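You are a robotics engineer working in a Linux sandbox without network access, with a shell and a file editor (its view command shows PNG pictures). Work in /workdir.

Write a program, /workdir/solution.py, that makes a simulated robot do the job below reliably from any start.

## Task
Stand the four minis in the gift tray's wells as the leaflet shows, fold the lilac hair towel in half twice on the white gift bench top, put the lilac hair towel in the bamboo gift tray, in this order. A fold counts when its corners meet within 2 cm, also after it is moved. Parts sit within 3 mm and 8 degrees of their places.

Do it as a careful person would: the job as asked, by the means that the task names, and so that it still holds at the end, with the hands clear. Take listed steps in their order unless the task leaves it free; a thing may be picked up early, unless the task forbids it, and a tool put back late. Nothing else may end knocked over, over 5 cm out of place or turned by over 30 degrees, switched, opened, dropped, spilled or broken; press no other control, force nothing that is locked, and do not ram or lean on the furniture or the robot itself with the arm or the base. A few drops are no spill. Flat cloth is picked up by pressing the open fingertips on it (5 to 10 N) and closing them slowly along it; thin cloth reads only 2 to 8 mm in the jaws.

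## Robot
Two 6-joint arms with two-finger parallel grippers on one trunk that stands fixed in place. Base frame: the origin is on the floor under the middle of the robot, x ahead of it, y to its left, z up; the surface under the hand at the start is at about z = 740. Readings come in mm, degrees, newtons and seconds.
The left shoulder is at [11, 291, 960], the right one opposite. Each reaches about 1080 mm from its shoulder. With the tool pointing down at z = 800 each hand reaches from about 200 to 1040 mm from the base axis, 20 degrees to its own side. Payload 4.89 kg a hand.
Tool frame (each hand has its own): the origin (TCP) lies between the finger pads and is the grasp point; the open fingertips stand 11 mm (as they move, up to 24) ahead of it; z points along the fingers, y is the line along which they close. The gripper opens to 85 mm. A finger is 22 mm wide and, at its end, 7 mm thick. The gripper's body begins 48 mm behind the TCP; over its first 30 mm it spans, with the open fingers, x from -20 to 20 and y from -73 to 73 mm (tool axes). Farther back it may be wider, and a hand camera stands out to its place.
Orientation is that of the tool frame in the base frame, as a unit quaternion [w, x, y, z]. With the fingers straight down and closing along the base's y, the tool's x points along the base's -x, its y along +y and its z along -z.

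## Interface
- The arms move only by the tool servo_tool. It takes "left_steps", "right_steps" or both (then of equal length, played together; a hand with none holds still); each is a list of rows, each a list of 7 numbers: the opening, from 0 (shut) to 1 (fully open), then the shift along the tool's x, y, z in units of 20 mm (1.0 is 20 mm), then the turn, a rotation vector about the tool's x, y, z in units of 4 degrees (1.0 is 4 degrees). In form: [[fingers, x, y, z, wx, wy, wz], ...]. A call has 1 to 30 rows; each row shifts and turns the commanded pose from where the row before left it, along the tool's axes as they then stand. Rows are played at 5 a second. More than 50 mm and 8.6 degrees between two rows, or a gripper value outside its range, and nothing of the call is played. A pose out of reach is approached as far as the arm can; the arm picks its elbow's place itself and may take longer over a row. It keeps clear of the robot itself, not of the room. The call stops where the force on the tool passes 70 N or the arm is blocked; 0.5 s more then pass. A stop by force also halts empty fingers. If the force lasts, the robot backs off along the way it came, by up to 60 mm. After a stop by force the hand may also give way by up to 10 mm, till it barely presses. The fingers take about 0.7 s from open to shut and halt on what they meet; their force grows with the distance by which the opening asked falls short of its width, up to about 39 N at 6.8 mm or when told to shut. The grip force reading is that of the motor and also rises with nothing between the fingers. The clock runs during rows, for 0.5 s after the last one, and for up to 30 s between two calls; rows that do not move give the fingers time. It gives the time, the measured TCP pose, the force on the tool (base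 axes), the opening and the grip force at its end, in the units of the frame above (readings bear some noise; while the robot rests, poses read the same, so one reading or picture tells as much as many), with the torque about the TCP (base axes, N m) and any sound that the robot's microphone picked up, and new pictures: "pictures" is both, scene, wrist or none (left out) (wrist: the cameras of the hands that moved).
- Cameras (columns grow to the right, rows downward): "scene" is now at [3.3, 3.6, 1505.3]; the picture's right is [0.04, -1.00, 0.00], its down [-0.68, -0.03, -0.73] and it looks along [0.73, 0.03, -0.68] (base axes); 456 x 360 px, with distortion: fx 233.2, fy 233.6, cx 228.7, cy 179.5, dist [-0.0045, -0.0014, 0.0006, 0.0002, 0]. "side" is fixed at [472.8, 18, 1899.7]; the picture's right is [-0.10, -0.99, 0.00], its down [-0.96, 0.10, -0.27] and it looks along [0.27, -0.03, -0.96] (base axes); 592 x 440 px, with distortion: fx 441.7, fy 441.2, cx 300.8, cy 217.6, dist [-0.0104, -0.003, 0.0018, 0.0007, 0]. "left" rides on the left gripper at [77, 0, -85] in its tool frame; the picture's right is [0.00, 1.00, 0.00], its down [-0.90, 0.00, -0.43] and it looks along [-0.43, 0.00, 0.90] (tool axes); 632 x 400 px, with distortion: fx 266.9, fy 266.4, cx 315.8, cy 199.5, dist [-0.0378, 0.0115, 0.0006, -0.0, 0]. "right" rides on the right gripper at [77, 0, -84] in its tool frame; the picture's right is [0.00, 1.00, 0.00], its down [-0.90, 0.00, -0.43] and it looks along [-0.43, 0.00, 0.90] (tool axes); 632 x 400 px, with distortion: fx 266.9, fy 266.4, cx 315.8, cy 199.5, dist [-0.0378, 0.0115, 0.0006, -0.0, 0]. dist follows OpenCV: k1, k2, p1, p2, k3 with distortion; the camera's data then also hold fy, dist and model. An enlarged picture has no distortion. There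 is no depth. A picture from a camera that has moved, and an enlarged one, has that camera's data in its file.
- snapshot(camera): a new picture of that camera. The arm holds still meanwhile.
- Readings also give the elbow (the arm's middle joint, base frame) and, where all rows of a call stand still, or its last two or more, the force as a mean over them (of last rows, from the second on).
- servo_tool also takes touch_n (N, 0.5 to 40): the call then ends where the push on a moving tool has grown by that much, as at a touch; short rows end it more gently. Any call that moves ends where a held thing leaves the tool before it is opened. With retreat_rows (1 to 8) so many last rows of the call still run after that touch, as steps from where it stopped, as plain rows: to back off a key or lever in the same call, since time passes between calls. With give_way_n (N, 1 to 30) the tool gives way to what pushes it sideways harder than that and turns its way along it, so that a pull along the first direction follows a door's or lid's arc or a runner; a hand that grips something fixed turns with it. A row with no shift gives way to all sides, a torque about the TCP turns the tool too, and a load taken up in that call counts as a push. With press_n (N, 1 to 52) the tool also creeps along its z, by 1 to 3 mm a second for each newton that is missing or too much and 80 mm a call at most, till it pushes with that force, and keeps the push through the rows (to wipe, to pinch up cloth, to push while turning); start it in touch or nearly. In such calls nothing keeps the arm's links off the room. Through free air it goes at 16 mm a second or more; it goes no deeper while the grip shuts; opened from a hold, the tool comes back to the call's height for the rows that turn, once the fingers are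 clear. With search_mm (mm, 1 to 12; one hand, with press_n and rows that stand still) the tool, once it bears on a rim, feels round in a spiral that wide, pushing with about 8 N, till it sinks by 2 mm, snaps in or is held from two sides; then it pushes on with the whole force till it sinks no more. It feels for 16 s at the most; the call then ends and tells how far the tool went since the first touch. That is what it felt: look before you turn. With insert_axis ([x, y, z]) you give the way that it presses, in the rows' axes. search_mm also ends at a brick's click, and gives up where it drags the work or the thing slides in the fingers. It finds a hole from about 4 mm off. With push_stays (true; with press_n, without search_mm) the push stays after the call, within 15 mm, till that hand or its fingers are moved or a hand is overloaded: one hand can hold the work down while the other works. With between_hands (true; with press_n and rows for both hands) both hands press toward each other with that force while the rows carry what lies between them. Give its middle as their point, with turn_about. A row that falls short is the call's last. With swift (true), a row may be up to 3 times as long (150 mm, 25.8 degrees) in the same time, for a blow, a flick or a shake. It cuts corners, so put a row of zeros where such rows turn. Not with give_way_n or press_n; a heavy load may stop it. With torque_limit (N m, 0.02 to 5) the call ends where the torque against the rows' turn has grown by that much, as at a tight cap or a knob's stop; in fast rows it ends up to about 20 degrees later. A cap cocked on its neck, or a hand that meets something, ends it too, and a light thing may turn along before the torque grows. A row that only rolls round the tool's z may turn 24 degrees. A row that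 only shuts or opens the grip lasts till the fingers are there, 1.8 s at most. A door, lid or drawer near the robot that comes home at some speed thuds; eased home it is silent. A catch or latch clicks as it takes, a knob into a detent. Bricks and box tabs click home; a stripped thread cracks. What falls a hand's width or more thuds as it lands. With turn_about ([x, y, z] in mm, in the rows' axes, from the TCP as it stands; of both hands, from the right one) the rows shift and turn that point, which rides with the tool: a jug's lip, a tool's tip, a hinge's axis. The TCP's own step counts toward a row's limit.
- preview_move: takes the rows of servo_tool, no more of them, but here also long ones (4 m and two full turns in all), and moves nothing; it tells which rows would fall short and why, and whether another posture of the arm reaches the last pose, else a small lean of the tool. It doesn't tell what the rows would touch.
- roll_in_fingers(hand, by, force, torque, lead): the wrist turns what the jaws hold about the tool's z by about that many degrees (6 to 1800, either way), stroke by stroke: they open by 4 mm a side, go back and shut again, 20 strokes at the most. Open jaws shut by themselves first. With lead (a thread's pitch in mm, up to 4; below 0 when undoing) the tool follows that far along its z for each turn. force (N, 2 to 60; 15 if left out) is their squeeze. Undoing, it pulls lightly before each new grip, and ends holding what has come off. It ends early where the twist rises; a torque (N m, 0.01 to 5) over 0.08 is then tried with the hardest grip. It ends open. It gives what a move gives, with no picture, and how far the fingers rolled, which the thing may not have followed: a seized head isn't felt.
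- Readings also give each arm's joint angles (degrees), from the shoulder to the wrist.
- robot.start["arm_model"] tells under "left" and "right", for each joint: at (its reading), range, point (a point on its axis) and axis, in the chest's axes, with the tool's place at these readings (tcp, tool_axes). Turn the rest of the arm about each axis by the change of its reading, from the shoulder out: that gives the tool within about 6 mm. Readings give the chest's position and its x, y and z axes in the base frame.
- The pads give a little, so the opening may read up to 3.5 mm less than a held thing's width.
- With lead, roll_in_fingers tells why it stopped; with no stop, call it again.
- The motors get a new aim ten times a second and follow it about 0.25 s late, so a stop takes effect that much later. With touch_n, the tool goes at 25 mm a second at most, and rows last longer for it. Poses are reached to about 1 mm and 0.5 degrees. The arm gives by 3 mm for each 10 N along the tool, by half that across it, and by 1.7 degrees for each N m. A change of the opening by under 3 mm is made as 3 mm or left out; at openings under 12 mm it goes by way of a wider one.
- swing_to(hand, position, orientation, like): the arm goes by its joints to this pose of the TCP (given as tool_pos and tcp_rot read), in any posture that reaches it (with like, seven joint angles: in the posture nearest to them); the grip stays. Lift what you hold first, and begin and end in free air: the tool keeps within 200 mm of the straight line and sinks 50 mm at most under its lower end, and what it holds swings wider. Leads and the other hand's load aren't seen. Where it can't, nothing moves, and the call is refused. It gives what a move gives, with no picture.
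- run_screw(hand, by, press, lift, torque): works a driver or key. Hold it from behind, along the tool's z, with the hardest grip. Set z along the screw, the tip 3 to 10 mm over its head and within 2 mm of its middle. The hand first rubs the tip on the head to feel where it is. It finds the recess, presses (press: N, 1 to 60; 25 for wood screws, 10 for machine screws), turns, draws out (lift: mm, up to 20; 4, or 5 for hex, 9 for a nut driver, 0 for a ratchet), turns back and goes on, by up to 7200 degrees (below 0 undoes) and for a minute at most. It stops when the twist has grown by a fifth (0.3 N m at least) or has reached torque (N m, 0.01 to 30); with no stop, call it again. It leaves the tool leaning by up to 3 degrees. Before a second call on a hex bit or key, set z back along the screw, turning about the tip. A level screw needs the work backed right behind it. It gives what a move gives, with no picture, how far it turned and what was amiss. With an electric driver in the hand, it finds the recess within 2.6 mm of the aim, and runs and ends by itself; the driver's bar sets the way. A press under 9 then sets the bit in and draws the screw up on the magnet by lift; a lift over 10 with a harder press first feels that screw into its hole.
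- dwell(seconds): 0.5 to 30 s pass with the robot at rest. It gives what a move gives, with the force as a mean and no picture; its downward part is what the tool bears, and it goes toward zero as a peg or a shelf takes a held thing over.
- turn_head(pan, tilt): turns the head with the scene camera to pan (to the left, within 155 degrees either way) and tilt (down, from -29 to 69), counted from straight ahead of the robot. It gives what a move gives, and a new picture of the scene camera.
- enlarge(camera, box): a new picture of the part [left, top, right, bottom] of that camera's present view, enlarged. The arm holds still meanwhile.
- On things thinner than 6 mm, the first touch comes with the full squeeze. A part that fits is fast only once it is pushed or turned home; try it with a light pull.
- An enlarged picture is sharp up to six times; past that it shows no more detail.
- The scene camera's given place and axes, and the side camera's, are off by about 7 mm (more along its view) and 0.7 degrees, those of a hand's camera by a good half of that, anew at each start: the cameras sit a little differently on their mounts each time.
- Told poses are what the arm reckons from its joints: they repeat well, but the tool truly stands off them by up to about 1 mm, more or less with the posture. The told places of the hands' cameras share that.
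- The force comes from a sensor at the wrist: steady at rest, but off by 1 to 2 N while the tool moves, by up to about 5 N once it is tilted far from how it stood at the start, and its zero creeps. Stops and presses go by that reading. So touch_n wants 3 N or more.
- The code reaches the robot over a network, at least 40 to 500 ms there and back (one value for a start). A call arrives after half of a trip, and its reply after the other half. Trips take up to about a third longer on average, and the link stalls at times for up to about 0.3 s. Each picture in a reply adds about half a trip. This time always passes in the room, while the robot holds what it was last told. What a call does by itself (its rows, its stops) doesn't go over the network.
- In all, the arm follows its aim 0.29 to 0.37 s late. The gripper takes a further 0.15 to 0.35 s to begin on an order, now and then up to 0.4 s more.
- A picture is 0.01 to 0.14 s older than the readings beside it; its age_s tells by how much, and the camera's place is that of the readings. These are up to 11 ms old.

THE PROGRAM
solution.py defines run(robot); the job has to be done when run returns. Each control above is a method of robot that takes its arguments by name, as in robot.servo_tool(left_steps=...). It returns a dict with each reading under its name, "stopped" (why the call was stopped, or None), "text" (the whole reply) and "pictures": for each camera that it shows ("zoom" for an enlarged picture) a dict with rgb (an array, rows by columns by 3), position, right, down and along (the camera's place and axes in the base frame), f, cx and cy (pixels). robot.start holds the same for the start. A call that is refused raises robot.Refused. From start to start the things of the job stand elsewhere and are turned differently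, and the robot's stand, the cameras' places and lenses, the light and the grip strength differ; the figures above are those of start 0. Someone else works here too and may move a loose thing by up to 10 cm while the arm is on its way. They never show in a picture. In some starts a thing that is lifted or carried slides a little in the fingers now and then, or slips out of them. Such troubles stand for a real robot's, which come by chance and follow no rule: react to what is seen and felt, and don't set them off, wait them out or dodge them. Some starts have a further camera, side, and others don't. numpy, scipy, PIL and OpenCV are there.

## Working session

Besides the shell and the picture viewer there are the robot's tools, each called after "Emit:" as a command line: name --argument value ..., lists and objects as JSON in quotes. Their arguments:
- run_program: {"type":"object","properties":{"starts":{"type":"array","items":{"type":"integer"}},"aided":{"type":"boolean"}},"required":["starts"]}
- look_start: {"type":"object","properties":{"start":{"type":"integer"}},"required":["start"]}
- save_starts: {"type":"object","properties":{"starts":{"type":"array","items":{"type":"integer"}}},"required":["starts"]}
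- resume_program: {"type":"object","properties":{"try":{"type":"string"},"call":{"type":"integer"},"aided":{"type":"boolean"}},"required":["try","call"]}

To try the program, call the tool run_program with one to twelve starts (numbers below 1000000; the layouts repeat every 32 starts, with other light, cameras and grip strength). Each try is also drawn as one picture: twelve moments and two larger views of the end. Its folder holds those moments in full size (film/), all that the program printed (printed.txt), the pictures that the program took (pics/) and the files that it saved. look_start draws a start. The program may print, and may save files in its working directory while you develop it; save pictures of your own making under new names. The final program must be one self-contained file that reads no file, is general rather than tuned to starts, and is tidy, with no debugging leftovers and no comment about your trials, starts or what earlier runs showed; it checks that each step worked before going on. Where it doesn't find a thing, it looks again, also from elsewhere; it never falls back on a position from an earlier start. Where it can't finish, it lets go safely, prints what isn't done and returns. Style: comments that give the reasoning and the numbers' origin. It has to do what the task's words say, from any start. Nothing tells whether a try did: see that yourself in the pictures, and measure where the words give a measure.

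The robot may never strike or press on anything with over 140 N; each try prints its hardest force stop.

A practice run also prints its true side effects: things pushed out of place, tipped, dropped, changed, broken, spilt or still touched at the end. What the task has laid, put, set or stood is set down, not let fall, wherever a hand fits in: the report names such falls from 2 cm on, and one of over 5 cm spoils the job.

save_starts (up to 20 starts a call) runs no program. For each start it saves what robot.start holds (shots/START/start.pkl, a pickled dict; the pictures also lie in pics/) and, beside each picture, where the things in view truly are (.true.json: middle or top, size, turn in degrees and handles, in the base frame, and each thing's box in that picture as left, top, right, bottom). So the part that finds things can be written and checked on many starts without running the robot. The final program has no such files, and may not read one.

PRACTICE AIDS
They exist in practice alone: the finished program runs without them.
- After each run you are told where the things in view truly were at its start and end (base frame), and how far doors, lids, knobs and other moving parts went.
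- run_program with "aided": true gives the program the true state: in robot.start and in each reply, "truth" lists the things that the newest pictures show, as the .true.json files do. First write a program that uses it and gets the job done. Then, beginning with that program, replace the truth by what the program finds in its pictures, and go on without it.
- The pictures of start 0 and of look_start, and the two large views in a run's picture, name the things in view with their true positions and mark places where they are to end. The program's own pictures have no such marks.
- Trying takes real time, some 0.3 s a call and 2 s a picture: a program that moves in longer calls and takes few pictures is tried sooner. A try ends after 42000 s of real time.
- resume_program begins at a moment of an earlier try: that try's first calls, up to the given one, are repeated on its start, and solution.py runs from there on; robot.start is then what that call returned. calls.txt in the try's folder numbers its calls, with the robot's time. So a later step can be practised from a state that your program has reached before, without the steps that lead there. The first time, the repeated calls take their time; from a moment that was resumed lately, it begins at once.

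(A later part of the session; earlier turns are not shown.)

```bash
cd /workdir && cat src/e_minis_seen.py src/f_minis.py src/y_run.py
```

```text
# ---------------------------------------------------------------------------------------------
# Finding the minis
# ---------------------------------------------------------------------------------------------

# The colour limits lie between the measured (red, blue) tints: green (-0.15, -0.19), bamboo
# (0.21, -0.36), orange (0.38, -0.50), brown (0.52, -0.50), the caps (0.24, -0.15) and pink
# (0.28, 0.06). Gloss draws each of them toward the bench's (0, 0).

def is_green(tone):
    _, red, blue = tints(tone)
    return ramp(red, -0.02, -0.07) * ramp(blue, -0.04, -0.09)


def is_orange(tone):
    light, red, blue = tints(tone)
    redness = red + 0.45 * blue
    return ramp(redness, 0.08, 0.12) * ramp(redness, 0.26, 0.22) * ramp(blue, -0.16, -0.24) * ramp(light, 0.3, 0.45)


def is_brown(tone):
    light, red, blue = tints(tone)
    return ramp(red + 0.8 * blue, 0.0, 0.04) * ramp(blue, -0.06, -0.14) * ramp(light, 0.7, 0.6)


def is_pink(tone):
    light, red, blue = tints(tone)
    return ramp(red - np.maximum(blue, -2 * blue), 0.07, 0.12) * ramp(light, 0.35, 0.45)


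# Sizes are measured in hand camera pictures, as heights above the foot: where the straight body
# ends, where the cap begins and where the label lies. `hold` is the TCP's height in the grip: the
# pads lie on the straight body while the fingertips stay above the tray's rim.
Mini = namedtuple("Mini", "name well colour radius cap_radius shoulder neck height label hold")

# The leaflet's steps 2 to 5, in order. It shows every label facing the jar's end of the row.
MINIS = (Mini("green shampoo", 0, is_green, 17.0, 12.5, 69, 75, 89, (33, 59), 62),
         Mini("orange conditioner", 1, is_orange, 17.0, 12.5, 69, 75, 89, (33, 59), 62),
         Mini("brown hair oil", 2, is_brown, 13.0, 9.7, 50, 55, 69, (24, 43), 52),
         Mini("pink hair mask", 3, is_pink, 23.9, 23.7, 30, 31, 46, (14, 24), 51))
LABEL_YAW = -90.0                  # in the tray's axes
BEVEL = 1.4                        # of the foot and of the cap's top

# Where a mini's foot is, where its axis points, and how much of it a well hides.
Stance = namedtuple("Stance", "foot axis sunk", defaults=(0.0,))


def middle_of(mini, stance):
    return stance.foot + stance.axis * mini.height / 2


def is_upright(stance):
    return stance.axis[2] > cos(20)


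def girth(axis, angles):
    """Unit vectors around an axis."""
    first = unit(np.cross(Y, axis) if abs(axis[1]) < 0.7 else np.cross(axis, UP))
    return toward(angles) @ np.array([first, np.cross(axis, first), axis])


def solids(mini, stance):
    """Points on the body and on the cap; each of the two is convex."""
    body = ((mini.radius - BEVEL, stance.sunk), (mini.radius, max(BEVEL, stance.sunk)),
            (mini.radius, mini.shoulder), (mini.cap_radius, mini.neck))
    cap = ((mini.cap_radius, mini.neck), (mini.cap_radius, mini.height - BEVEL), (mini.cap_radius - BEVEL, mini.height))
    around = girth(stance.axis, np.arange(0, 360, 5.0))
    return [np.vstack([stance.foot + around * r + stance.axis * z for r, z in rings]) for rings in (body, cap)]


def silhouette(view, points):
    """Points two pixels apart on the outline of a convex solid, with their outward picture normals."""
    pixels = view.project(points).astype(np.float32)
    hull = cv2.convexHull(pixels, returnPoints=False)[:, 0]
    hull = np.r_[hull, hull[0]]
    sides = np.diff(pixels[hull], axis=0)
    lengths = np.r_[0, np.cumsum(np.linalg.norm(sides, axis=1))]
    count = int(np.clip(lengths[-1] / 2, 8, 300))
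    places = np.interp(np.linspace(0, lengths[-1], count, endpoint=False), lengths, np.arange(len(hull)))
    index, part = places.astype(int), places[:, None] % 1
    return points[hull[index]] * (1 - part) + points[hull[index + 1]] * part, unit(sides[index, ::-1] * [1, -1])


def snap_to_edges(view, mini, stance):
    """The stance, shifted by up to 15 to where its outline runs along the most edges."""
    points, normals = (np.vstack(part) for part in zip(*(silhouette(view, solid) for solid in solids(mini, stance))))
    steps = np.arange(-15, 15.1, 1.25)
    shifts = level_grid(steps, steps, 0).reshape(-1, 3)
    along = sample(view.edge_directions, view.project(points + shifts[:, None])) * doubled(*normals.T)
    return stance._replace(foot=stance.foot + shifts[along.sum(axis=(1, 2)).argmax()])


def fit_mini(view, mini, stance):
    """Refines a stance on the mini's outline: it may shift on the ground and, if it lies, turn."""
    middle = middle_of(mini, stance)
    cap_in_front = (view.eye - stance.foot) @ stance.axis > mini.neck

    def moved(points, x):
        return (points - middle) @ spin(x[2]).T + middle + x * LEVEL

    def outlines(x, _):
        body, cap = (silhouette(view, moved(solid, x)) for solid in solids(mini, stance))
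        # Whichever of the two is nearer to the camera covers part of the other's outline.
        front = view.project((cap if cap_in_front else body)[0]).astype(np.float32)
        for (points, normals), behind in ((body, cap_in_front), (cap, not cap_in_front)):
            free = np.array([not behind or cv2.pointPolygonTest(front, tuple(pixel), True) < -2
                             for pixel in view.project(points)])
            own = (points[free] - moved(middle, x)) @ spin(x[2]) + middle
            yield Outline(view, lambda p, own=own: view.project(moved(own, p)), normals[free], None)

    x, support = fit(outlines, np.zeros(3), [9, 9, 0.01 if is_upright(stance) else 15], (3, 3, 2))
    return Stance(moved(stance.foot, x), spin(x[2]) @ stance.axis, stance.sunk), support


def colour_share(view, mini, coloured, feet, axis):
    """For each foot, the share of a mini's visible body there that is `coloured`.

    The label's band is left out, and so are the bottles' caps, which mirror the lamps. What is
    seen at a grazing angle mirrors the ground, and counts for little.
    """
    around = girth(axis, np.arange(0, 360, 20.0))
    is_jar = mini.cap_radius > 0.9 * mini.radius
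    rings = [(mini.radius, z, around) for z in np.arange(mini.height - 3 if is_jar else mini.shoulder, 0, -5.0)
             if not mini.label[0] - 2 < z < mini.label[1] + 2]
    if is_jar:
        rings += [(radius, mini.height, axis) for radius in (8, 14, 20)]
    else:
        rings.append((mini.radius - 1.5, mini.shoulder + 2, unit(around + axis)))
    total, weight = np.zeros(len(feet)), np.full(len(feet), 1e-6)
    for radius, z, normals in rings:
        points = feet[:, None] + around * radius + axis * z
        rays = unit(view.eye - points)
        area = np.maximum((rays * normals).sum(axis=2), 0) ** 2 * radius * (is_jar or (rays * around).sum(axis=2) > 0)
        total += (sample(coloured, view.project(points)) * area).sum(axis=1)
        weight += area.sum(axis=1)
    return total / weight


def find_mini(view, mini, places, tray, lying=False):
    """The mini, standing or lying on one of these places; None if it is not clearly seen.

    Colour proposes a few stances and the outline decides: the true one has most of its outline
    on edges, look-alikes and stances a few millimetres off have about a third.
    """
    coloured = np.float32(mini.colour(view.tone) * (1 - view.hidden))
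    near = 2 * int(view.focal[0] / (view.eye[2] - BENCH_Z) * mini.radius) + 3
    middles = tray.ground(places) + UP * (mini.radius if lying else mini.height / 2)
    middles = middles[sample(cv2.dilate(cv2.blur(coloured, (4, 4)), np.ones((near, near))), view.project(middles)) > 0.7]
    proposals, starts = [], []
    for axis in (toward(np.arange(0, 360, 15.0)) if lying else [UP]) if len(middles) else ():
        feet = middles - axis * mini.height / 2
        proposals += zip(colour_share(view, mini, coloured, feet, axis), (Stance(foot, axis) for foot in feet))
    for _, stance in sorted(proposals, key=lambda proposal: -proposal[0]):
        if len(starts) < 10 and all(apart(stance.foot, other.foot) > 15 for other in starts):
            starts.append(stance._replace(sunk=(Tray.BLOCK - Tray.FLOOR) * (tray.at_well(stance.foot) and not lying)))
    best, found = 0.85, None
    for start in starts:
        stance, support = fit_mini(view, mini, snap_to_edges(view, mini, start))
        share = colour_share(view, mini, coloured, stance.foot[None], stance.axis)[0]
        in_sight = view.shows(view.project(np.vstack(solids(mini, stance)))).mean()
        if in_sight > 0.6 and support > 0.5 and share > 0.15 and support + share / 2 > best:
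            best, found = support + share / 2, stance
            debug("  mini", mini.name, stance.foot, round(support, 2), round(share, 2), level=2)
    return found


def label_votes(view, mini, stance):
    """For each degree round an upright mini, the evidence for label (+) or bare body (-) there."""
    around = toward(np.arange(360.0))
    heights = np.linspace(*mini.label, 14)[:, None, None]
    points = stance.foot + around * mini.radius + stance.axis * heights
    pixels = view.project(points)
    light, red, blue = tints(sample(view.tone, pixels))
    # The label's cream is near (0.04, -0.07); the nearest body tint, the green, is 0.2 away.
    cream = ramp(np.hypot(red - 0.04, blue + 0.07), 0.14, 0.07) * ramp(light, 0.25, 0.35)
    bare = np.maximum(mini.colour(sample(view.tone, pixels)), ramp(red, 0.15, 0.22) * (mini.colour is not is_green))
    # Weigh by the pixels that each patch covers, and leave out the limbs, where the bench blurs in.
    facing = around @ unit((view.eye - stance.foot) * LEVEL)
    area = np.maximum((unit(view.eye - points) * around).sum(axis=2) - 0.12, 0) * ramp(facing, 0.3, 0.5)
    return ((cream - bare) * area * view.shows(pixels)).mean(axis=0) * view.scale(stance.foot) ** 2


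def label_heading(votes):
    """The way that the label faces, and by how much that may be off. A label covers half the girth."""
    half = np.sign(np.round(cos(np.arange(360.0)), 6))
    scores = np.array([votes @ np.roll(half, angle) for angle in range(360)])
    best = int(scores.argmax())
    close = wrap(np.flatnonzero(scores >= scores[best] - 2 * np.abs(votes).max()) - best)
    return wrap(best + (close.max() + close.min()) / 2), (close.max() - close.min()) / 2


def slide_between(before, after, body):
    """By how many pixels a held body, given by its points at the first view, has moved in the second.

    Light and background change on the way, so only the directions of edges are compared.
    """
    reach = 12
    mask = np.zeros_like(before.hidden)
    cv2.fillConvexPoly(mask, cv2.convexHull(before.project(body).astype(np.int32)), 1.0)
    mask = cv2.dilate(mask, np.ones((5, 5))) * (1 - before.hidden)
    pattern = (before.edge_directions * mask[..., None])[reach:-reach, reach:-reach]
    likeness = cv2.matchTemplate(after.edge_directions, pattern, cv2.TM_CCORR) / (pattern ** 2).sum()
    _, best, _, place = cv2.minMaxLoc(likeness)
    debug("slide", np.subtract(place, reach), round(best, 2), round(float(likeness[reach + 5, reach]), 2))
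    return np.hypot(*np.subtract(place, reach)) if best > 0.4 else reach


# ---------------------------------------------------------------------------------------------
# Standing the minis in their wells
# ---------------------------------------------------------------------------------------------

HOVER_Z = BENCH_Z + 135            # open fingertips clear the tallest mini by 3 cm


def gripper_points(point, axes, opening):
    """Points on the fingers, the hand camera's housing, and the gripper's body up to the wrist."""
    sections = finger_sections(opening)
    sections = np.vstack([np.linspace(a, b, 4) for a, b in zip(sections, sections[1:])])
    own = [(x * half, side * y, z) for z, half, *ys in sections for x in (-1, 0, 1) for y in ys for side in (-1, 1)]
    camera = box_around(np.array([77, 0, -95]), [25, 25, 25])
    body = [toward(np.arange(0, 360, 45.0)) * 45 - UP * z for z in np.linspace(90, TOOL_LENGTH + 50, 8)]
    return point + np.vstack([own, camera, *body]) @ axes.T


class Minis:
    """Brings the minis to their wells with the right hand."""

    def __init__(self, arms, eyes, site):
        self.arms, self.eyes, self.site = arms, eyes, site
        self.seen = {}             # each mini's stance when it was last in sight
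        self.holding = None        # the mini in the fingers,
        self.held = None           # and its stance in tool axes

    def stand(self, mini):
        """Looks and acts in turns, till the mini is seen seated with its label the right way."""
        self.search(mini)
        for _ in range(5):
            turn = self.inspect(mini)
            if not is_upright(self.seen[mini]):
                self.set_upright(mini)
            elif not self.is_seated(mini) or abs(turn) > 4:     # half of the 8 degrees allowed
                self.bring(mini, turn)
            else:
                return
        raise Trouble(f"the {mini.name} does not come to stand as it should")

    def is_seated(self, mini):
        stance = self.seen[mini]
        return is_upright(stance) and np.linalg.norm(stance.foot - self.site.tray.well(mini.well)) < 3

    def scan(self, view, wanted):
        """Notes all minis that the view shows. Returns the label votes for the wanted one, if it is seen."""
        tray, votes = self.site.tray, None
        places = self.site.bench.world(level_grid(np.arange(0, 560, 4.0), np.arange(-900, 500, 4.0), 0).reshape(-1, 3))
        # The brown bottle comes last, when the other bottles' brown caps are accounted for.
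        for mini in sorted(MINIS, key=lambda mini: mini.colour is is_brown):
            stance = None
            if mini in self.seen:
                stance = find_mini(view, mini, self.seen[mini].foot[None], tray)
            stance = stance or find_mini(view, mini, places, tray)
            if stance is None and mini is wanted:
                stance = find_mini(view, mini, places, tray, lying=True)
            if stance is not None:
                self.seen[mini] = stance
                if mini is wanted:
                    votes = label_votes(view, mini, stance)
                    debug("seen", mini.name, np.round(stance.foot, 1), "" if is_upright(stance) else stance.axis)
            for solid in solids(mini, self.seen[mini]) if mini in self.seen else ():
                view.hide(solid)
        return votes

    def search(self, mini):
        """Finds the mini with the head camera or, failing that, from above with the hand camera."""
        self.arms.rest("right")
        if self.scan(self.site.overview(), mini) is not None:
            return
        for x, y in ((-60, -230), (-60, 0), (-160, -380), (60, -380), (-100, 250)):
            view = self.eyes.look_down(self.site.tray.centre + [x, y, 230], 0)
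            if self.scan(view, mini) is not None:
                return
        raise Trouble(f"the {mini.name} is not in sight")

    def hover(self, mini, yaw):
        """Looks at the mini from right above it, which gives its place within a millimetre."""
        for _ in range(3):
            point = at_height(middle_of(mini, self.seen[mini]), HOVER_Z)
            view = self.eyes.look_down(point, yaw)
            votes = self.scan(view, mini)
            over_tray = apart(point, self.site.tray.centre) < 1.1 * Tray.HALF
            if votes is None or over_tray and not self.site.track_tray(view):
                self.search(mini)
            elif apart(point, middle_of(mini, self.seen[mini])) < 15:
                return votes
        raise Trouble(f"the {mini.name} is not where it was")

    def inspect(self, mini):
        """Measures the mini's stance, and returns the turn that brings its label the right way.

        Only the label's two ends tell its heading. On a seated mini they face across the row, so
        the first look is from there; if it shows neither end, a look a quarter turn on does.
        """
        yaw = wrap(self.site.tray.yaw, 180)
        votes = self.hover(mini, yaw)
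        if label_heading(votes)[1] > 3:
            votes = votes + self.hover(mini, yaw - np.copysign(90, yaw))
        label, doubt = label_heading(votes)
        debug("label", label, doubt)
        turn = wrap(self.site.tray.yaw + LABEL_YAW - label)
        return turn if abs(turn) > doubt else 0.0

    def clearance(self, mini, points):
        """The least level gap between these points and the things around the mini, unless they pass above."""
        tray, bench = self.site.tray, self.site.bench

        def gap(level, top):
            return np.maximum(level, 10 * (points[:, 2] - top - 1)).min()

        gaps = [gap(np.abs(tray.local(points)[:, :2]).max(axis=1) - Tray.HALF, BENCH_Z + Tray.RIM)]
        # The leaflet stands somewhere behind the tray and the minis, and leans back by about 27 degrees.
        back = bench.local(np.vstack([tray.corners(10), self.seen[mini].foot + X * (mini.radius + 20)]))[:, 0].max()
        gaps.append((back + 0.5 * (points[:, 2] - BENCH_Z) - bench.local(points)[:, 0]).min())
        for other, stance in self.seen.items():
            discs = [(z, other.radius) for z in np.linspace(0, other.neck, 4)] + [(other.height, other.cap_radius)]
            for z, radius in discs if other is not mini else ():
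                centre = stance.foot + stance.axis * z
                gaps.append(gap(np.hypot(*(points - centre).T[:2]) - radius,
                                centre[2] + radius * np.hypot(*stance.axis[:2])))
        return min(gaps)

    def room_for(self, mini, point, axes):
        """The clearance of the opened gripper round a mini; more than 12 is as good as 12."""
        if not (reachable("right", point, axes) and reachable("right", point + UP * 50, axes)):
            return -np.inf
        return min(12, self.clearance(mini, gripper_points(point, axes, 2 * mini.radius + 14)))

    def plan_grip(self, mini, turn):
        """Tool axes to take the mini with and to put it down with.

        Where there is no room for the whole turn, the rest is left for a new grip in the well.
        """
        pick, put = (foot + UP * mini.hold for foot in (self.seen[mini].foot, self.site.tray.well(mini.well)))
        outward_heading = heading(pick - SHOULDER["right"])
        for shortfall in np.arange(0, 181, 30) * np.copysign(1, turn):
            for lean in (0, 8, 16, 24):
                choices = []
                for yaw in range(-180, 180, 10):
                    axes = pointing(yaw, lean, outward_heading)
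                    turned = spin(turn - shortfall) @ axes
                    room = min(self.room_for(mini, pick, axes), self.room_for(mini, put, turned))
                    if room > 4:
                        choices.append((room - (yaw ** 2 + wrap(yaw + turn - shortfall) ** 2) / 1e4, axes, turned))
                if choices:
                    debug("plan", turn, shortfall, lean, len(choices))
                    return max(choices, key=lambda choice: choice[0])[1:]
        raise Trouble(f"there is no room for the fingers round the {mini.name}")

    def take(self, mini, point, axes):
        """Comes down on the mini and grips it."""
        above = at_height(point, HOVER_Z)
        self.arms.move({"right": [Aim(above, within_reach("right", above, axes), 2 * mini.radius + 14),
                                  Aim(point + UP * 50, axes)]})
        if self.arms.move({"right": [Aim(point, axes)]}, step=5, touch_n=6):
            raise Trouble(f"the fingers met something on the way to the {mini.name}")
        # Asking for 5 less than the width gives a firm grip, short of the hardest.
        self.arms.grip(["right"], [2 * mini.radius + 4, 2 * mini.radius - 5, 2 * mini.radius - 5])
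        point, axes = self.arms.point("right"), self.arms.axes("right")
        centred = np.array([1, 0, 1])      # the pads centre the mini along their own line
        self.holding = mini
        self.held = Stance((self.seen[mini].foot - point) @ axes * centred, unit(self.seen[mini].axis @ axes * centred))
        self.note_held()

    def is_gripped(self):
        return -3.5 < self.arms.width("right") - 2 * self.holding.radius < 4

    def note_held(self):
        """Checks that the mini is still in the fingers, and notes where that puts it."""
        if not self.is_gripped():
            raise Trouble(f"the {self.holding.name} is not in the fingers")
        point, axes = self.arms.point("right"), self.arms.axes("right")
        self.seen[self.holding] = Stance(point + axes @ self.held.foot, axes @ self.held.axis)

    def lowest_way(self, mini, start, goal):
        """Points for the foot: just above the rim and round the other minis, or over them if need be."""
        start, goal = (at_height(point, BENCH_Z + Tray.RIM + 12) for point in (start, goal))
        detours = sorted(goal + 80 * toward(np.arange(0, 360, 30.0)), key=lambda point: apart(point, start))
        for via in ((start + goal) / 2, *detours):
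            track = np.vstack([np.linspace(start, via, 40), np.linspace(via, goal, 40)])
            if self.clearance(mini, track) > mini.radius + 22:      # the fingers need 16 of these
                return start, via, goal
        return start + UP * 70, goal + UP * 70, goal

    def bring(self, mini, turn):
        """Takes the mini to its well, turning it on the way. Returns early if things are not as planned."""
        take_axes, put_axes = self.plan_grip(mini, turn)
        planned = self.seen[mini].foot
        # A last look, turned as for the grip: the camera's remaining error is then the same as at the well.
        self.hover(mini, lean_and_yaw("right", planned, take_axes)[2])
        foot = self.seen[mini].foot
        if np.linalg.norm(foot - planned) > 5:
            return
        self.take(mini, foot + UP * mini.hold, take_axes)
        if self.is_seated(mini):
            # Lifted off the well's floor, it turns without taking the tray along.
            self.carry([(foot + UP * 3, take_axes), (foot + UP * 3, put_axes)])
        else:
            before, body = self.eyes.look("right"), np.vstack(solids(mini, self.seen[mini]))
            first, *others = self.lowest_way(mini, foot, self.site.tray.well(mini.well))
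            self.carry([(first, take_axes), *((point, put_axes) for point in others)])
            view = self.eyes.look("right")
            if slide_between(before, view, body) > 2.5:     # about 1 mm, which the foot's bevel forgives
                raise Trouble(f"the {mini.name} has slid in the fingers")
            for other, stance in self.seen.items():
                view.hide(np.vstack(solids(other, stance)))
            if not self.site.track_tray(view):
                raise Trouble("the tray is not where it was")
            mouth = self.site.tray.well(mini.well) + UP * (Tray.BLOCK - Tray.FLOOR)
            self.carry([(mouth + UP * 14, put_axes)])
            self.arms.settle("right", mouth + UP * 5 - put_axes @ self.held.foot, put_axes)
        self.lower_into_well(mini)
        self.release()

    def carry(self, stations):
        """Takes the held mini's foot through these (point, tool axes)."""
        self.arms.move({"right": [Aim(foot - axes @ self.held.foot, within_reach("right", foot - axes @ self.held.foot, axes))
                                  for foot, axes in stations]}, step=25)
        self.note_held()

    def lower(self, floor):
        """Lowers the held mini till it bears on something. Returns how far above `floor` its foot is then."""
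        drop = self.seen[self.holding].foot[2] - floor + 2
        # Rows of 1.6 mm keep the push near 12 N at the touch, although a stop comes 0.3 s late.
        self.arms.move({"right": [Aim(self.arms.point("right") - UP * drop)]}, step=1.6, touch_n=4)
        self.note_held()
        debug("lowered", self.seen[self.holding].foot - self.site.tray.well(self.holding.well), self.arms.readings["right_contact_force"])
        return self.seen[self.holding].foot[2] - floor

    def lower_into_well(self, mini):
        """A well is 18 deep. If the mini bears before half of that, it is on the rim, and the hand feels for the well."""
        floor = self.site.tray.well(mini.well)[2]
        if self.lower(floor) > 9:
            self.arms.grip(["right"], [self.arms.opening["right"]] * 5, press_n=8, search_mm=4,
                           insert_axis=(-UP @ self.arms.axes("right")).tolist())
            debug("searched", self.arms.readings["stopped"], self.arms.readings.get("the right tool went since the first touch"))
            self.note_held()
            if self.lower(floor) > 9:
                raise Trouble(f"the {mini.name} does not go into its well")

    def release(self):
        width, self.holding = 2 * self.holding.radius, None
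        self.arms.grip(["right"], [width + 4, width + 14])
        self.arms.rise("right", HOVER_Z)

    def let_go(self):
        """Stands a mini that is still in the fingers in the tray's empty compartment."""
        if self.holding and self.is_gripped():
            foot, axes = self.seen[self.holding].foot, self.arms.axes("right")
            place = self.site.tray.world([Tray.BAY_X, 0, Tray.FLOOR])
            self.carry([(point, axes) for point in self.lowest_way(self.holding, foot, place)])
            self.lower(BENCH_Z)
            self.release()
        self.holding = None

    def set_upright(self, mini):
        """Takes a toppled mini with the tool leaning toward its foot and stands it in the tray's compartment.

        Where there is no room to lean, it is first laid there, turned so that there is.
        """
        def grip(middle, axis, lean, yaw):
            axes = pointing(heading(axis) + yaw, lean, heading(-axis))
            rise = 3 + tip_ahead(0) * cos(lean) + 11 * sin(lean) - mini.radius     # the tips stay 3 above the ground
            return middle - axes[:, 2] * rise / cos(lean), axes

        stance, place = self.seen[mini], self.site.tray.world([Tray.BAY_X, 0, Tray.FLOOR])
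        middle = middle_of(mini, stance)
        for lean, yaw in ((60, 0), (0, 0), (0, 180)):
            pick, take_axes = grip(middle, stance.axis, lean, yaw)
            for turn in sorted(range(-180, 180, 15), key=abs):
                swing = spin(turn) @ rotation(np.cross(stance.axis, UP) * (90 if lean else 0))
                axis, goal = swing @ stance.axis, place + UP * (mini.height / 2 if lean else mini.radius)
                poses = [(pick, take_axes), (goal + swing @ (pick - middle), swing @ take_axes)]
                if not lean:
                    poses.append(grip(goal, axis, 60, 0))
                if min(self.room_for(mini, *pose) for pose in poses) > 4:
                    debug("set upright", lean, yaw, turn)
                    self.take(mini, pick, take_axes)
                    foot, put_axes = goal - axis * mini.height / 2, poses[1][1]
                    self.carry([(stance.foot + UP * 130, take_axes), (foot + UP * 130, put_axes), (foot + UP * 10, put_axes)])
                    self.lower(foot[2] - 5)
                    self.release()
                    return
        raise Trouble(f"there is no room for the fingers round the toppled {mini.name}")


# ---------------------------------------------------------------------------------------------
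# The job
# ---------------------------------------------------------------------------------------------

def attempt(step, let_go, tries):
    """Runs a step till it works. Each step begins by looking, so it can take over from a failed try."""
    for _ in range(tries):
        try:
            step()
            return True
        except Trouble as trouble:
            print(f"Trouble: {trouble}")
            debug("TROUBLE", trouble)
        try:
            let_go()
        except Trouble as trouble:
            print(f"Trouble while letting go: {trouble}")
    return False


def run(robot):
    arms = Arms(robot)
    eyes = Eyes(arms)
    site = Site(arms, eyes)
    minis = Minis(arms, eyes, site)
    attempt(site.survey, minis.let_go, 3)
    for mini in MINIS:
        if not attempt(lambda: minis.stand(mini), minis.let_go, 3): break
    arms.rest("right")
```

```bash
cd /workdir && cat dev/base.py dev/e8.py dev/z_debug.py tools/build.py scratch/load.py scratch/t8.py scratch/t6.py scratch/t7.py; ls runs
```

```text
import numpy as np, cv2, time, pickle
from scipy.spatial.transform import Rotation as Rot
HANDS=('left','right'); T0=time.time()
UP=np.array([0,0,1.])
_print=print
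def print(*a):
    with open('log.txt','a') as f: _print(*a,file=f)
def unit(v):
    v=np.asarray(v,float); return v/np.linalg.norm(v)
def rz(deg): return Rot.from_euler('z',deg,degrees=True).as_matrix()
DOWN=np.diag([-1.,1.,-1.])
def down(yaw=0., lean=0., toward=0.):
    ax=np.array([np.sin(np.radians(toward)),-np.cos(np.radians(toward)),0])
    return Rot.from_rotvec(ax*np.radians(lean)).as_matrix()@rz(yaw)@DOWN
def split(R):
    z=R[:,2]; ax=np.cross(-UP,z); n=np.linalg.norm(ax); w=ax/max(n,1e-9)*np.arctan2(n,-z[2])
    M=Rot.from_rotvec(-w).as_matrix()@R@DOWN
    return np.degrees([w[0],w[1],np.arctan2(M[1,0],M[0,0])])
def join(a): return Rot.from_rotvec(np.radians([a[0],a[1],0])).as_matrix()@rz(a[2])@DOWN
def proj(p, X):
    d=np.asarray(X,float)-p['position']
    return np.array([p['cx']+p['f']*d@p['right']/(d@p['along']), p['cy']+p.get('fy',p['f'])*d@p['down']/(d@p['along'])])
class Rig:
    def __init__(s, robot):
        s.r=robot; s.last=dict(robot.start); s.open={h:min(85.,robot.start[h+'_width']) if robot.start[h+'_finger_force']<5 else 0. for h in HANDS}
        s.truth={}; s.pics={}; s.note(robot.start)
    def note(s, rep):
        s.last.update({k:v for k,v in rep.items()})
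        for t in rep.get('truth') or []:
            s.truth[t['name']+('_top' if 'top' in t else '')]=t
        s.pics.update(rep.get('pictures') or {})
        return rep
    def pose(s,h):
        q=s.last[h+'_tcp_rot']
        return np.array(s.last[h+'_tool_pos'],float), Rot.from_quat([q[1],q[2],q[3],q[0]]).as_matrix()
    def play(s, paths, **kw):
        """paths: hand -> list of (p,R,open_mm), one a row"""
        n=len(next(iter(paths.values())))
        for i in range(0,n,30):
            args={}
            for h,path in paths.items():
                p,R=s.pose(h); rows=[]
                for (q,Q,o) in path[i:i+30]:
                    rows.append([float(np.clip(o/85.,0,1)),*map(float,R.T@(q-p)/20),*map(float,np.degrees(Rot.from_matrix(R.T@Q).as_rotvec())/4)])
                    p,R=q,Q; s.open[h]=o
                args[h+'_steps']=rows
            rep=s.note(s.r.servo_tool(**args,**kw))
            if rep['stopped']: print('STOPPED',rep['stopped']); raise StopIteration
            if any(np.linalg.norm(s.pose(h)[0]-path[i:i+30][-1][0])>(15 if 'press_n' in kw else 6) for h,path in paths.items()):
                print('STOP SHORT',[path[i:i+30][-1][0] for path in paths.values()],rep['text']); raise StopIteration
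        return rep
    def move(s, step=45., turn=7., **kw):
        goals={h:kw.pop(h) for h in HANDS if h in kw}
        goals={h:(g if isinstance(g,list) else [g]) for h,g in goals.items()}
        paths={h:[] for h in goals}; cur={h:(*s.pose(h),s.open[h]) for h in goals}
        for k in range(len(next(iter(goals.values())))):
            n=1; seg={}
            for h in goals:
                g=goals[h][k]; p,R,o=cur[h]
                q=np.asarray(g[0],float); Q=R if len(g)<2 or g[1] is None else g[1]; o2=o if len(g)<3 else g[2]
                w=split(Q)-split(R)
                n=max(n,int(np.ceil(np.linalg.norm(q-p)/step)),int(np.ceil((np.linalg.norm(w)*1.0)/turn)))
                seg[h]=(p,R,q,w,o2); cur[h]=(q,Q,o2)
            for h,(p,R,q,w,o2) in seg.items():
                for i in range(1,n+1):
                    paths[h].append((p+(q-p)*i/n,join(split(R)+w*i/n),o2))
        return s.play(paths,**kw)
    def fingers(s, seqs, **kw):
        args={h+'_steps':[[o/85.,0,0,0,0,0,0] for o in seq] for h,seq in seqs.items()}
        for h in seqs: s.open[h]=seqs[h][-1]
        rep=s.note(s.r.servo_tool(**args,**kw))
        if rep['stopped']: print('STOPPED',rep['stopped'])
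        return rep
    def snap(s,cam): return s.note(s.r.snapshot(camera=cam))['pictures'][cam]
    def zoom(s,cam,X,w):
        if cam not in s.pics or cam in HANDS: s.snap(cam)
        p=s.pics[cam]; X=np.asarray(X,float)
        u=proj(p,X); r=w*p['f']/((X-p['position'])@p['along']); H,W=p['rgb'].shape[:2]
        return s.note(s.r.enlarge(camera=cam, box=[int(max(0,u[0]-r)),int(max(0,u[1]-r*H/W)),int(min(W,u[0]+r)),int(min(H,u[1]+r*H/W))]))['pictures']['zoom']
    def say(s,tag,hands=HANDS):
        print(tag,'t',s.last['t'],'real',round(time.time()-T0),*[f"| {h[0]} {s.last[h+'_tool_pos']} F{s.last[h+'_contact_force']} w{s.last[h+'_width']} g{s.last[h+'_finger_force']}" for h in hands])
    def towel(s):
        t=s.truth['lilac hair towel']; print('  towel',np.array(t['own_corners']).astype(int).tolist(),t['top_z'],t['lies_open'],{k:v for k,v in t.items() if k not in('name','corners','own_corners','top_z','lies_open','centre')}); return np.array(t['own_corners'])
def ang(v): return np.degrees(np.arctan2(v[1],v[0]))
def stretch(h,p,R):
    sg=1 if h=='left' else -1; z=R[:,2]; d=np.asarray(p)-242*z-[60,420*sg,960]
    a=np.arctan2(d[1],d[0])+sg*np.arcsin(min(1,134/np.hypot(*d[:2]))); f=np.array([np.cos(a),np.sin(a),0])
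    w=d-100*unit(np.cross(z,np.cross(UP,f))); return np.hypot(w@f,w[2])
def leaned(h,p,yaw,toward=None,lim=800):
    if toward is None: toward=ang(np.asarray(p)-[60,420*(1 if h=='left' else -1),0])
    for l in range(0,66):
        R=down(yaw,l,toward)
        if stretch(h,np.asarray(p)-24*R[:,2],R)<lim: break
    return R
def tip(g,h): p,R=g.pose(h); return p+24*R[:,2]
def at(p,R,*o): return (np.asarray(p,float)-24*R[:,2],R,*o)
def pinch(g, spots, W, outer, z, press=7, follow=1.0):
    P={h:(e+d*(outer+W/2))*[1,1,0]+[0,0,z] - R[:,2]*22 for h,(e,d,R) in spots.items()}
    g.move(**{h:[(P[h]+[0,0,130],spots[h][2],W),(P[h],)] for h in spots})
    g.fingers({h:[W]*6 for h in spots},press_n=press)
    n=int(W/5)
    g.play({h:[(g.pose(h)[0]+spots[h][1]*follow*W/2*min(i,n)/n,g.pose(h)[1],W*(1-min(i,n)/n)) for i in range(1,n+3)] for h in spots},press_n=press); g.say('pinched',spots)
X=np.array([1.,0,0]); Y=np.array([0,1.,0]); F=np.array([1.,1,0])
PARK={'left':([560,480,960],down(0)),'right':([520,-330,960],down(0))}
YAW={'left':90,'right':90}
def rel(C,k=2): return np.round(C-C[k]).astype(int).tolist()
def flat(C,E):
    C=C.copy()
    for c in C:
        if c[0]<E+3 and c[2]<742: c[0]=E-np.hypot(E-c[0],743-c[2])
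    return C
def press_on(g,spots,z,press=5):
    g.move(**{h:[(p*F+UP*880-R[:,2]*11,R,85),(p*F+UP*(z+3)-R[:,2]*11,)] for h,(p,R) in spots.items()})
    g.fingers({h:[85]*8 for h in spots},press_n=press); g.say('pressed',spots)
def drag(g,hands,c,way,press=5):
    """way: list of (centre, turn) of a rigid motion"""
    P={h:g.pose(h) for h in hands}
    g.move(**{h:[(q*F+rz(a)@(p-c*F),rz(a)@R) for q,a in way] for h,(p,R) in P.items()},step=18,turn=6,press_n=press)
    g.say('slid',hands); g.snap('scene'); return g.towel()
def lift_off(g,hands):
    g.move(**{h:[(g.pose(h)[0]+UP*90,),(PARK[h][0],down(YAW[h],30,0))] for h in hands})
def square(g,hands,E,O,nr,nl):
    for i in range(3):
        C=flat(g.towel(),E); a=C[nr].mean(0); b=C[nl].mean(0); m=(a+b)/2; t=90-ang(b-a)
        print('square',E-a[0],E-b[0],t)
        if max(abs(E-O-a[0]),abs(E-O-b[0]))<3.5: break
        drag(g,hands,m,[(np.array([E-O,m[1],0]),t)])
def adv(w): return 24-13*(w/85)**2.5
def edge_grasp(g,E,ys,z,low=697):
    def way(h):
        pitch=PITCH
        while np.hypot(E-45-266*np.cos(np.radians(pitch))-60,ys[h]-(420 if h=='left' else -420))<280: pitch+=1
        R=down(YAW[h],90-pitch,0); n=np.array([np.sin(np.radians(pitch)),0,np.cos(np.radians(pitch))]); print('pitch',h,pitch)
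        def L(x,zz,w): return (np.array([E+x,ys[h],zz])+n*w/2-R[:,2]*adv(w),R,w)
        return [(L(-42,low,85)[0]+UP*110,down(YAW[h],45,0),85),L(-42,low,85),L(-6,low,85),L(-6,low+20,85)],[L(-6+2*s,low+20+(z-low-20)*min(1,s*1.3),85*(1-s)) for s in np.linspace(0,1,10)[1:]]+[L(-4,z,0)]*2
    W={h:way(h) for h in ys}
    g.move(**{h:W[h][0] for h in ys},step=35,pictures='wrist')
    g.move(**{h:W[h][1] for h in ys},pictures='wrist'); g.say('grasped',ys)
def fold(g,E,hands,near,far,L,crease):
    C0=flat(g.towel(),E)
    edge_grasp(g,E,hands,744); C=g.towel()
    P={h:tip(g,h) for h in hands}; p=np.mean(list(P.values()),0)
    bite=p[0]-C0[near,0].mean(); print('bite',bite,np.linalg.norm((C[near].mean(0)-p)[[0,2]]))
    free=L/2-bite-crease
    q=np.array([E-free*0.66,p[1],745+free*0.72])
    def pair(way): return {h:[at(m+rz(t)@(P[h]-p),down(YAW[h]+t,l,t)) for m,l,t in way] for h in hands}
    g.move(**pair([(p+(q-p)*.3,45,0),(q,28,0)]),step=25)
    g.snap('scene'); C=g.towel()
    if len(hands)==2: t=ang(C[far[1]]-C[far[0]])-ang(C0[near[1]]-C0[near[0]])
    else: t=0
    print('turn',t)
    T=C[far].mean(0)*F+rz(t)@np.array([-bite-2,p[1]-C0[near,1].mean(),762 if L<400 else 768])
    g.move(**pair([(q+(T-q)*s+UP*L*0.2*np.sin(np.pi*s),28-34*s,t*s) for s in np.linspace(0,1,16)[1:]]),pictures='wrist'); g.say('over',hands); g.towel()
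    g.fingers({h:[20,45] for h in hands})
    g.move(**{h:[(g.pose(h)[0]+[12,0,15],down(YAW[h])),(g.pose(h)[0]+[0,0,90],),(PARK[h][0],)] for h in hands})
    g.zoom('scene',[E+100,p[1],750],280); return g.towel()
def run(robot):
    try: run2(robot)
    except StopIteration: pass
def run2(robot):
    global PITCH
    g=Rig(robot)
    sub={841:0,880:1,842:2,859:3,845:5}.get(int(g.truth['lilac hair towel']['centre'][0]),4)
    E=g.truth['white gift bench top_top']['top'][0]-310; Yt=g.truth['bamboo gift tray']['centre'][1]+155; O,PITCH=[(24,28),(28,28),(28,33),(24,38),(32,28),(20,28)][sub]; print('var',O,PITCH)
    C=g.towel(); nr,fr,fl,nl=C; c=C.mean(0)
    u=unit((fr-nr+fl-nl)*F); a=ang(u); h='left'
    yc=np.clip(c[1],Yt+250,max(Yt+250,200))
    v=np.cross(UP,u); spots={}
    for hh,sg in zip(HANDS,(1,-1)):
        p=c-u*65+v*sg*140; hd=ang(p-[60,420*sg,0]); spots[hh]=(p,leaned(hh,p,hd,lim=790))
    press_on(g,spots,746)
    drag(g,HANDS,c,[(np.array([E-O+148+25,yc,0]),-a),(np.array([E-O+148,yc,0]),-a)])
    square(g,HANDS,E,O,[0],[3]); lift_off(g,HANDS)
    g.zoom('scene',[E+100,yc,750],330); C=g.towel()
    C=fold(g,E,dict(left=C[3,1]-22,right=C[0,1]+22),[0,3],[1,2],295,15); print('ERR1',C[0]-C[1],C[3]-C[2])
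    v=unit((C[2]-C[1])*F); c=(C[1]+C[2])/2-np.cross(v,UP)*72; a=ang(v)-90
    R=down(a+90,15,a+90); D=120; y2=max(150,Yt+100)
    press_on(g,{'left':(c+v*D,R),'right':(c-v*D,R)},750)
    way=[]
    for t in np.radians(np.linspace(0,90,16)[1:]):
        way.append((np.array([E+5+220*np.sin(t)+74*np.cos(t),max(c[1]+(y2-c[1])*t/np.pi*2,Yt+20+220*np.cos(t)+74*np.sin(t)),0]),-np.degrees(t)*(90+a)/90))
    way.append((np.array([E-O+220,y2,0]),-90-a))
    drag(g,HANDS,c,way)
    for i in range(2):
        C=flat(g.towel(),E); m=C[:2].mean(0); t=-ang(C[2:].mean(0)-m); print('square',E-m[0],t)
        if abs(E-O-m[0])<3 and abs(t)<1: break
        drag(g,HANDS,m,[(np.array([E-O,m[1],0]),t)])
    g.move(left=[(g.pose('left')[0]+UP*90,),([800,400,930],down(0))],right=[(g.pose('right')[0]+UP*90,),(PARK['right'][0],down(45))])
    g.zoom('scene',[E+150,y2,750],330); C=g.towel(); print('ERR1b',C[0]-C[1],C[3]-C[2])
    C=fold(g,E,dict(left=C[:2,1].mean()+62),[0,1],[2,3],440,15); print('ERR2',rel(C,2))
    c=C[2]+[-105,70,0]
    press_on(g,{h:(c,down(90))},755)
    drag(g,[h],c,[(c+X*20,0),(np.array([E+135,c[1],0]),-90),(np.array([E+125,c[1],0]),-180),(np.array([E-O+102,c[1],0]),-180)])
    C=g.towel(); d=E-O-C[:,0].mean(); print('square',d)
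    if abs(d)>3: drag(g,[h],c,[(c+X*d,0)])
    g.move(left=[(g.pose(h)[0]+UP*90,),PARK[h]])
    g.zoom('scene',[E+100,150,750],250); C=g.towel(); print('ERR2b',rel(C,2))
    h='right'; yaw=90; sd=-1
    edge_grasp(g,E,{h:C[:,1].mean()+60*sd},748,708); C=g.towel(); p=tip(g,h); L=195
    g.move(right=[at(p+[0,0,60],down(yaw,55,0)),at(p+[60,0,L+50],down(yaw,25,0))],step=25); g.say('lifted',[h])
    g.zoom('scene',tip(g,h)-[0,0,100],200); g.towel()
    tr=g.truth['bamboo gift tray_top']; c=np.array(tr['top']); ta=(tr['yaw']+90+135)%180-135; d=rz(ta)@X; c=c-np.cross(UP,d)*12*sd
    def P(s,z,lean):
        q=c+d*s+UP*z; R=down(yaw+ta,lean,ta)
        for l in range(40):
            R2=down(0,l,ang(q-[60,-420,0]))@DOWN@R
            if stretch(h,q-24*R2[:,2],R2)<800: break
        return at(q,R2)
    g.move(right=[at(p+[60,-40,L+110],down(yaw,25,0)),P(100,L+110,25),P(130,L+30,25)],step=30); g.say('above',[h])
    g.zoom('scene',tip(g,h)-[0,0,100],200); g.towel()
    e=-80
    g.move(right=[P(100,L+5,25),P(60,L-30,25),P(15,L-75,28),P(e+35,65,32),P(e,22,35)],step=15,pictures='wrist'); g.say('laid',[h]); g.towel()
    g.fingers({h:[22,28]})
    g.move(right=[P(e-18,42,35),P(e-45,80,35),P(e-150,200,30)],step=20); g.say('out',[h])
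    g.move(right=([550,-450,950],))
    g.zoom('scene',c,200); C=g.towel()
    print('ERR3',rel(C,2))


import time, pickle, traceback
np.set_printoptions(precision=2, suppress=True, linewidth=200)
_T0 = time.time(); _META = []; _STATE = {'t': 0, 'calls': 0, 'truth': {}}
def debug(*a, level=1):
    if level == 1:
        with open('log.txt', 'a') as f: print(f"[c{_STATE['calls']} p{len(_META)} t{_STATE['t']:.0f}]", *a, file=f)
_view = Eyes.view
def _view2(self, camera, picture):
    v = _view(self, camera, picture)
    _META.append(dict(camera=camera, picture={k: x for k, x in picture.items() if k != 'rgb'}, mount=v.mount, white=v.white, call=_STATE['calls'],
                      readings={k: x for k, x in self.arms.readings.items() if k.startswith(('left_', 'right_'))}, truth=dict(_STATE['truth'])))
    return v
Eyes.view = _view2
_call = Arms.call
def _call2(self, control, **a):
    r = _call(self, control, **a); _STATE['calls'] += 1; _STATE['t'] = r.get('t', _STATE['t'])
    for t in r.get('truth') or []: _STATE['truth'][t['name'] + ('_top' if 'top' in t else '')] = t
    return r
Arms.call = _call2
_run = run
def run(robot):
    try: _run(robot)
    except Exception:
        debug(traceback.format_exc()); print(traceback.format_exc()[-300:])
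    debug('end, real', round(time.time() - _T0))
    pickle.dump(_META, open('meta.pkl', 'wb'))
"""build.py dev [extra files] | final"""
import sys,glob,ast
src=''.join(open(f).read() for f in sorted(glob.glob('/workdir/src/[a-y]_*.py')))
if sys.argv[1]=='dev':
    src+=''.join(open(f).read() for f in sys.argv[2:])+open('/workdir/dev/z_debug.py').read()
else:
    lines=src.split('\n'); drop=set()
    for n in ast.walk(ast.parse(src)):
        if isinstance(n,ast.Expr) and isinstance(n.value,ast.Call) and getattr(n.value.func,'id','')=='debug':
            drop|=set(range(n.lineno-1,n.end_lineno))
    src='\n'.join(l for i,l in enumerate(lines) if i not in drop); assert 'debug' not in src
compile(src,'solution.py','exec'); open('/workdir/solution.py','w').write(src); print(len(src.split('\n')),'lines')
import glob,pickle,time,json,sys
debug=lambda *a,**k:None
for f in sorted(glob.glob('/workdir/src/[a-y]_*.py')): exec(compile(open(f).read(),f,'exec'))
np.set_printoptions(precision=2,suppress=True,linewidth=220)
sys.path.insert(0,'/workdir/tools'); from montage import montage
def load(run):
    d=glob.glob(f'/workdir/runs/{run}')[0]; M=pickle.load(open(d+'/meta.pkl','rb'))
    F=[f for f in sorted(glob.glob(d+'/pics/*.png')) if not f.split('/')[-1].startswith('000_')]
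    K=[l.split()[3] for l in open(d+'/calls.txt') if l.split()[3] in ('snapshot','enlarge','turn_head')]
    F=[f for f,k in zip(F[::-1],K[::-1]) if k!='turn_head'][::-1]
    F=F[len(F)-len(M):]; out=[]
    for m,f in zip(M,F):
        a=Arms.__new__(Arms); a.readings=m['readings']; e=Eyes(a); e.mounts[m['camera']]=m['mount']
        e.newest[m['camera']]=type('W',(),dict(white=m['white']))
        v=e.view(m['camera'],dict(m['picture'],rgb=cv2.imread(f)[...,::-1])); v.arms=a; v.file=f; v.truth=m['truth']; v.call=m['call']; v.camera=m['camera']; out.append(v)
    return [None]+out
def bgr(v,g=210): return np.clip(v.tone*g,0,255).astype(np.uint8)[...,::-1].copy()
def crop(v,sets,k,pad=12,g=210):
    P=[v.project(p) for p in sets]; Q=np.vstack(P); lo=np.maximum(Q.min(0)-pad,0).astype(int); hi=(Q.max(0)+pad).astype(int)
    im=cv2.resize(bgr(v,g)[lo[1]:hi[1],lo[0]:hi[0]],None,fx=k,fy=k,interpolation=cv2.INTER_CUBIC)
    for Pi,c in zip(P,[(255,80,0),(0,255,255),(0,0,255),(0,255,0)]):
        for p in Pi: cv2.circle(im,tuple(np.round((p-lo+.5)*k-.5).astype(int).tolist()),1,c,-1)
    return im
def sil(v,m,st): return np.vstack([silhouette(v,so)[0] for so in solids(m,st)])
def truth(start):
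    T={}
    for f in glob.glob(f'/workdir/shots/{start%32}/pics/*.true.json'):
        J=json.load(open(f)); J=J if isinstance(J,list) else next(v for v in J.values() if isinstance(v,list))
        for t in J: T[t['name']+('_top' if 'top' in t else '')]=t
    return T
# every hover view: is a mini found right under the hand?  every in-hand view: tray tracked?
exec(open('/workdir/scratch/load.py').read())
last={}
def debug(*a,**k):
    if a[0]=='  mini': last[a[1]]=a[2:]
    if a[0]=='tray': last['t']=a[1:]
stat={m.name:[] for m in MINIS}
for d in sorted(glob.glob('/workdir/runs/'+sys.argv[1])):
    s=int(d.split('start')[1]); V=load(d.split('/')[-1]); T=truth(s); tr=T['bamboo gift tray']; tray=Tray(*tr['centre'][:2],tr['yaw']); E=T['white gift bench top_top']['top'][0]-310
    site=Site(None,None); site.bench=Bench(E,0); M=Minis(None,None,site); done=set(); print(s,end=': ')
    for i,v in enumerate(V):
        if not v or v.camera!='right': continue
        p=v.arms.point('right'); key=(*np.round(p/8),round(heading(v.arms.axes('right')[:,0])/10)); site.tray=tray
        if key in done: continue
        done.add(key); last.clear()
        if abs(p[2]-875)<3:
            M.scan(v,None); hit=[(n,x) for n,x in last.items() if apart(x[0],p)<8]
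            if not hit: print(f'p{i} NONE',end=' ')
            for n,x in hit: stat[n].append(x[1:])
            if hit and tray.at_well(hit[0][1][0]):
                site.track_tray(v); m=[m for m in MINIS if m.name==hit[0][0]][0]; print(f'{m.name[:2]}{apart(site.tray.well(m.well),hit[0][1][0]):.1f}',end=' ')
        elif v.arms.width('right')<60 and p[2]>825:
            m=min(MINIS,key=lambda m:apart(tray.well(m.well),p)); R=v.arms.axes('right'); M.seen[m]=Stance(p+R@[0,0,m.hold],UP)
            for o,st in M.seen.items(): v.hide(np.vstack(solids(o,st)))
            site.track_tray(v); print(f'T{last["t"][2]}/{apart(site.tray.well(m.well),tray.well(m.well)):.1f}',end=' ')
    print()
for k,v in stat.items():
    if v: print(k,len(v),np.percentile(v,[0,25,50,100],axis=0).T.round(2).tolist())
exec(open('/workdir/scratch/load.py').read())
ims=[]
for run,s in (('016_start18',18),('017_start66',66)):
    V=load(run); tr=truth(s)['bamboo gift tray']; tray=Tray(*tr['centre'][:2],tr['yaw']); n=0
    for i,v in enumerate(V):
        if not v or v.camera!='right': continue
        p=v.arms.point('right'); m=min(MINIS,key=lambda m:apart(tray.well(m.well),p))
        if apart(tray.well(m.well),p)>10: continue
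        R=v.arms.axes('right'); v.hide(np.vstack(solids(m,Stance(p+R@[0,0,m.hold] if v.arms.width('right')<60 else tray.well(m.well),UP))))
        t1,su=fit_tray(v,tray,(20,10,6)); t2,_=fit_tray(v,t1,(3,3,2))
        if apart(t2.well(m.well),tray.well(m.well))>3:
            print(run,i,t1.pose-tray.pose,t2.pose-tray.pose); n+=1
            if n>2 or s==18 and n>1: continue
            im=bgr(v); im[is_wood(v.tone)<.5,2]//=2
            for t,c in ((tray,(0,200,0)),(t2,(0,0,255))):
                for q in v.project(t.world(np.vstack([t.silhouette(v.eye)[0],t.well_rims()[0][::2]]))): cv2.circle(im,tuple(np.round(q).astype(int).tolist()),1,c,-1)
            ims.append(im)
A=load('018_start80'); B=load('016_start18')
ims+=[bgr(A[21]),bgr(A[26]),bgr(B[55])]; print(A[21].arms.point('right'),B[55].arms.point('right'))
montage(ims,3,'scratch/m.png',.9)
exec(open('/workdir/scratch/load.py').read())
last=[None]
def debug(*a,**k):
    if a[0]=='  mini': last[0]=a[3:]
stat={m.name:[] for m in MINIS}
for d in sorted(glob.glob("/workdir/runs/01[67]_*")):
    s=int(d.split('start')[1]); V=load(d.split('/')[-1]); T=truth(s); tr=T['bamboo gift tray']; tray=Tray(*tr['centre'][:2],tr['yaw']); E=T['white gift bench top_top']['top'][0]-310
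    k=[i for i,v in enumerate(V) if v and v.camera=='right'][0]; V=V[k-3:]
    m0=[V[3].mount.copy(),V[2].mount.copy()]; V[3].mount[:]=0; V[2].mount[:]=0
    t,b=calibrate(V[3:7],[V[2],V[7]],find_tray(V[2]),Bench(E+3,.3))
    print(s,t.pose-tray.pose,round(b.origin[0]-E,1),round(b.yaw,2),[round(fit_tray(v,t,(2,))[1],2) for v in V[2:6]],end=' ')
    g=t.ground(level_grid(np.arange(E,E+560,4.),np.arange(-900,500,4.),740).reshape(-1,3))
    first=24 if s in (66,137) else 10
    for i in (2,3,4,first,first+1):
        vw=V[i]
        if 'scene' in vw.file: continue
        for m in sorted(MINIS,key=lambda m:m.colour is is_brown):
            tt=[t for n,t in T.items() if n.startswith(m.name.split()[0])][0]; c=np.array([*tt['centre'][:2],740])
            vis=np.mean(vw.shows(vw.project(np.vstack(solids(m,Stance(c,UP))))))
            st=find_mini(vw,m,g)
            if st is None:
                if vis>.85: print(f'| {i} {m.name[:2]} NONE {fit_mini(vw,m,Stance(c,UP))[1]:.2f} {colour_share(vw,m,np.float32(m.colour(vw.tone)),c[None],UP)[0]:.2f}',end='')
            else:
                if apart(st.foot,c)>4: print(f'| {i} {m.name[:2]} {apart(st.foot,c):.1f} {last[0][0]} {last[0][1]} v{vis:.1f}',end='')
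                else: stat[m.name].append(last[0])
                for so in solids(m,st): vw.hide(so)
    print()
for k,v in stat.items(): print(k,len(v),np.percentile(v,[0,25,50,100],axis=0).T.round(2).tolist())
002_start0
003_start0
004_start0
004_start19
004_start3
004_start5
005_start0
005_start19
005_start3
005_start4
005_start5
005_start7
006_start0
006_start14
006_start16
006_start2
007_start16
008_start0
008_start14
008_start16
008_start2
009_start0
009_start14
009_start16
009_start2
010_start0
010_start14
010_start16
010_start2
010_start3
010_start5
011_start0
011_start14
011_start16
011_start2
011_start3
011_start5
012_start110
012_start13
012_start18
012_start19
012_start33
012_start34
012_start4
012_start41
012_start43
012_start48
012_start6
012_start7
013_start33
014_start13
014_start18
014_start19
014_start33
014_start34
014_start4
014_start41
014_start48
014_start6
014_start7
015_start4
016_start18
016_start4
017_start1003
017_start101
017_start137
017_start2575
017_start3212
017_start5009
017_start66
017_start80
018_start137
018_start3212
018_start80
```

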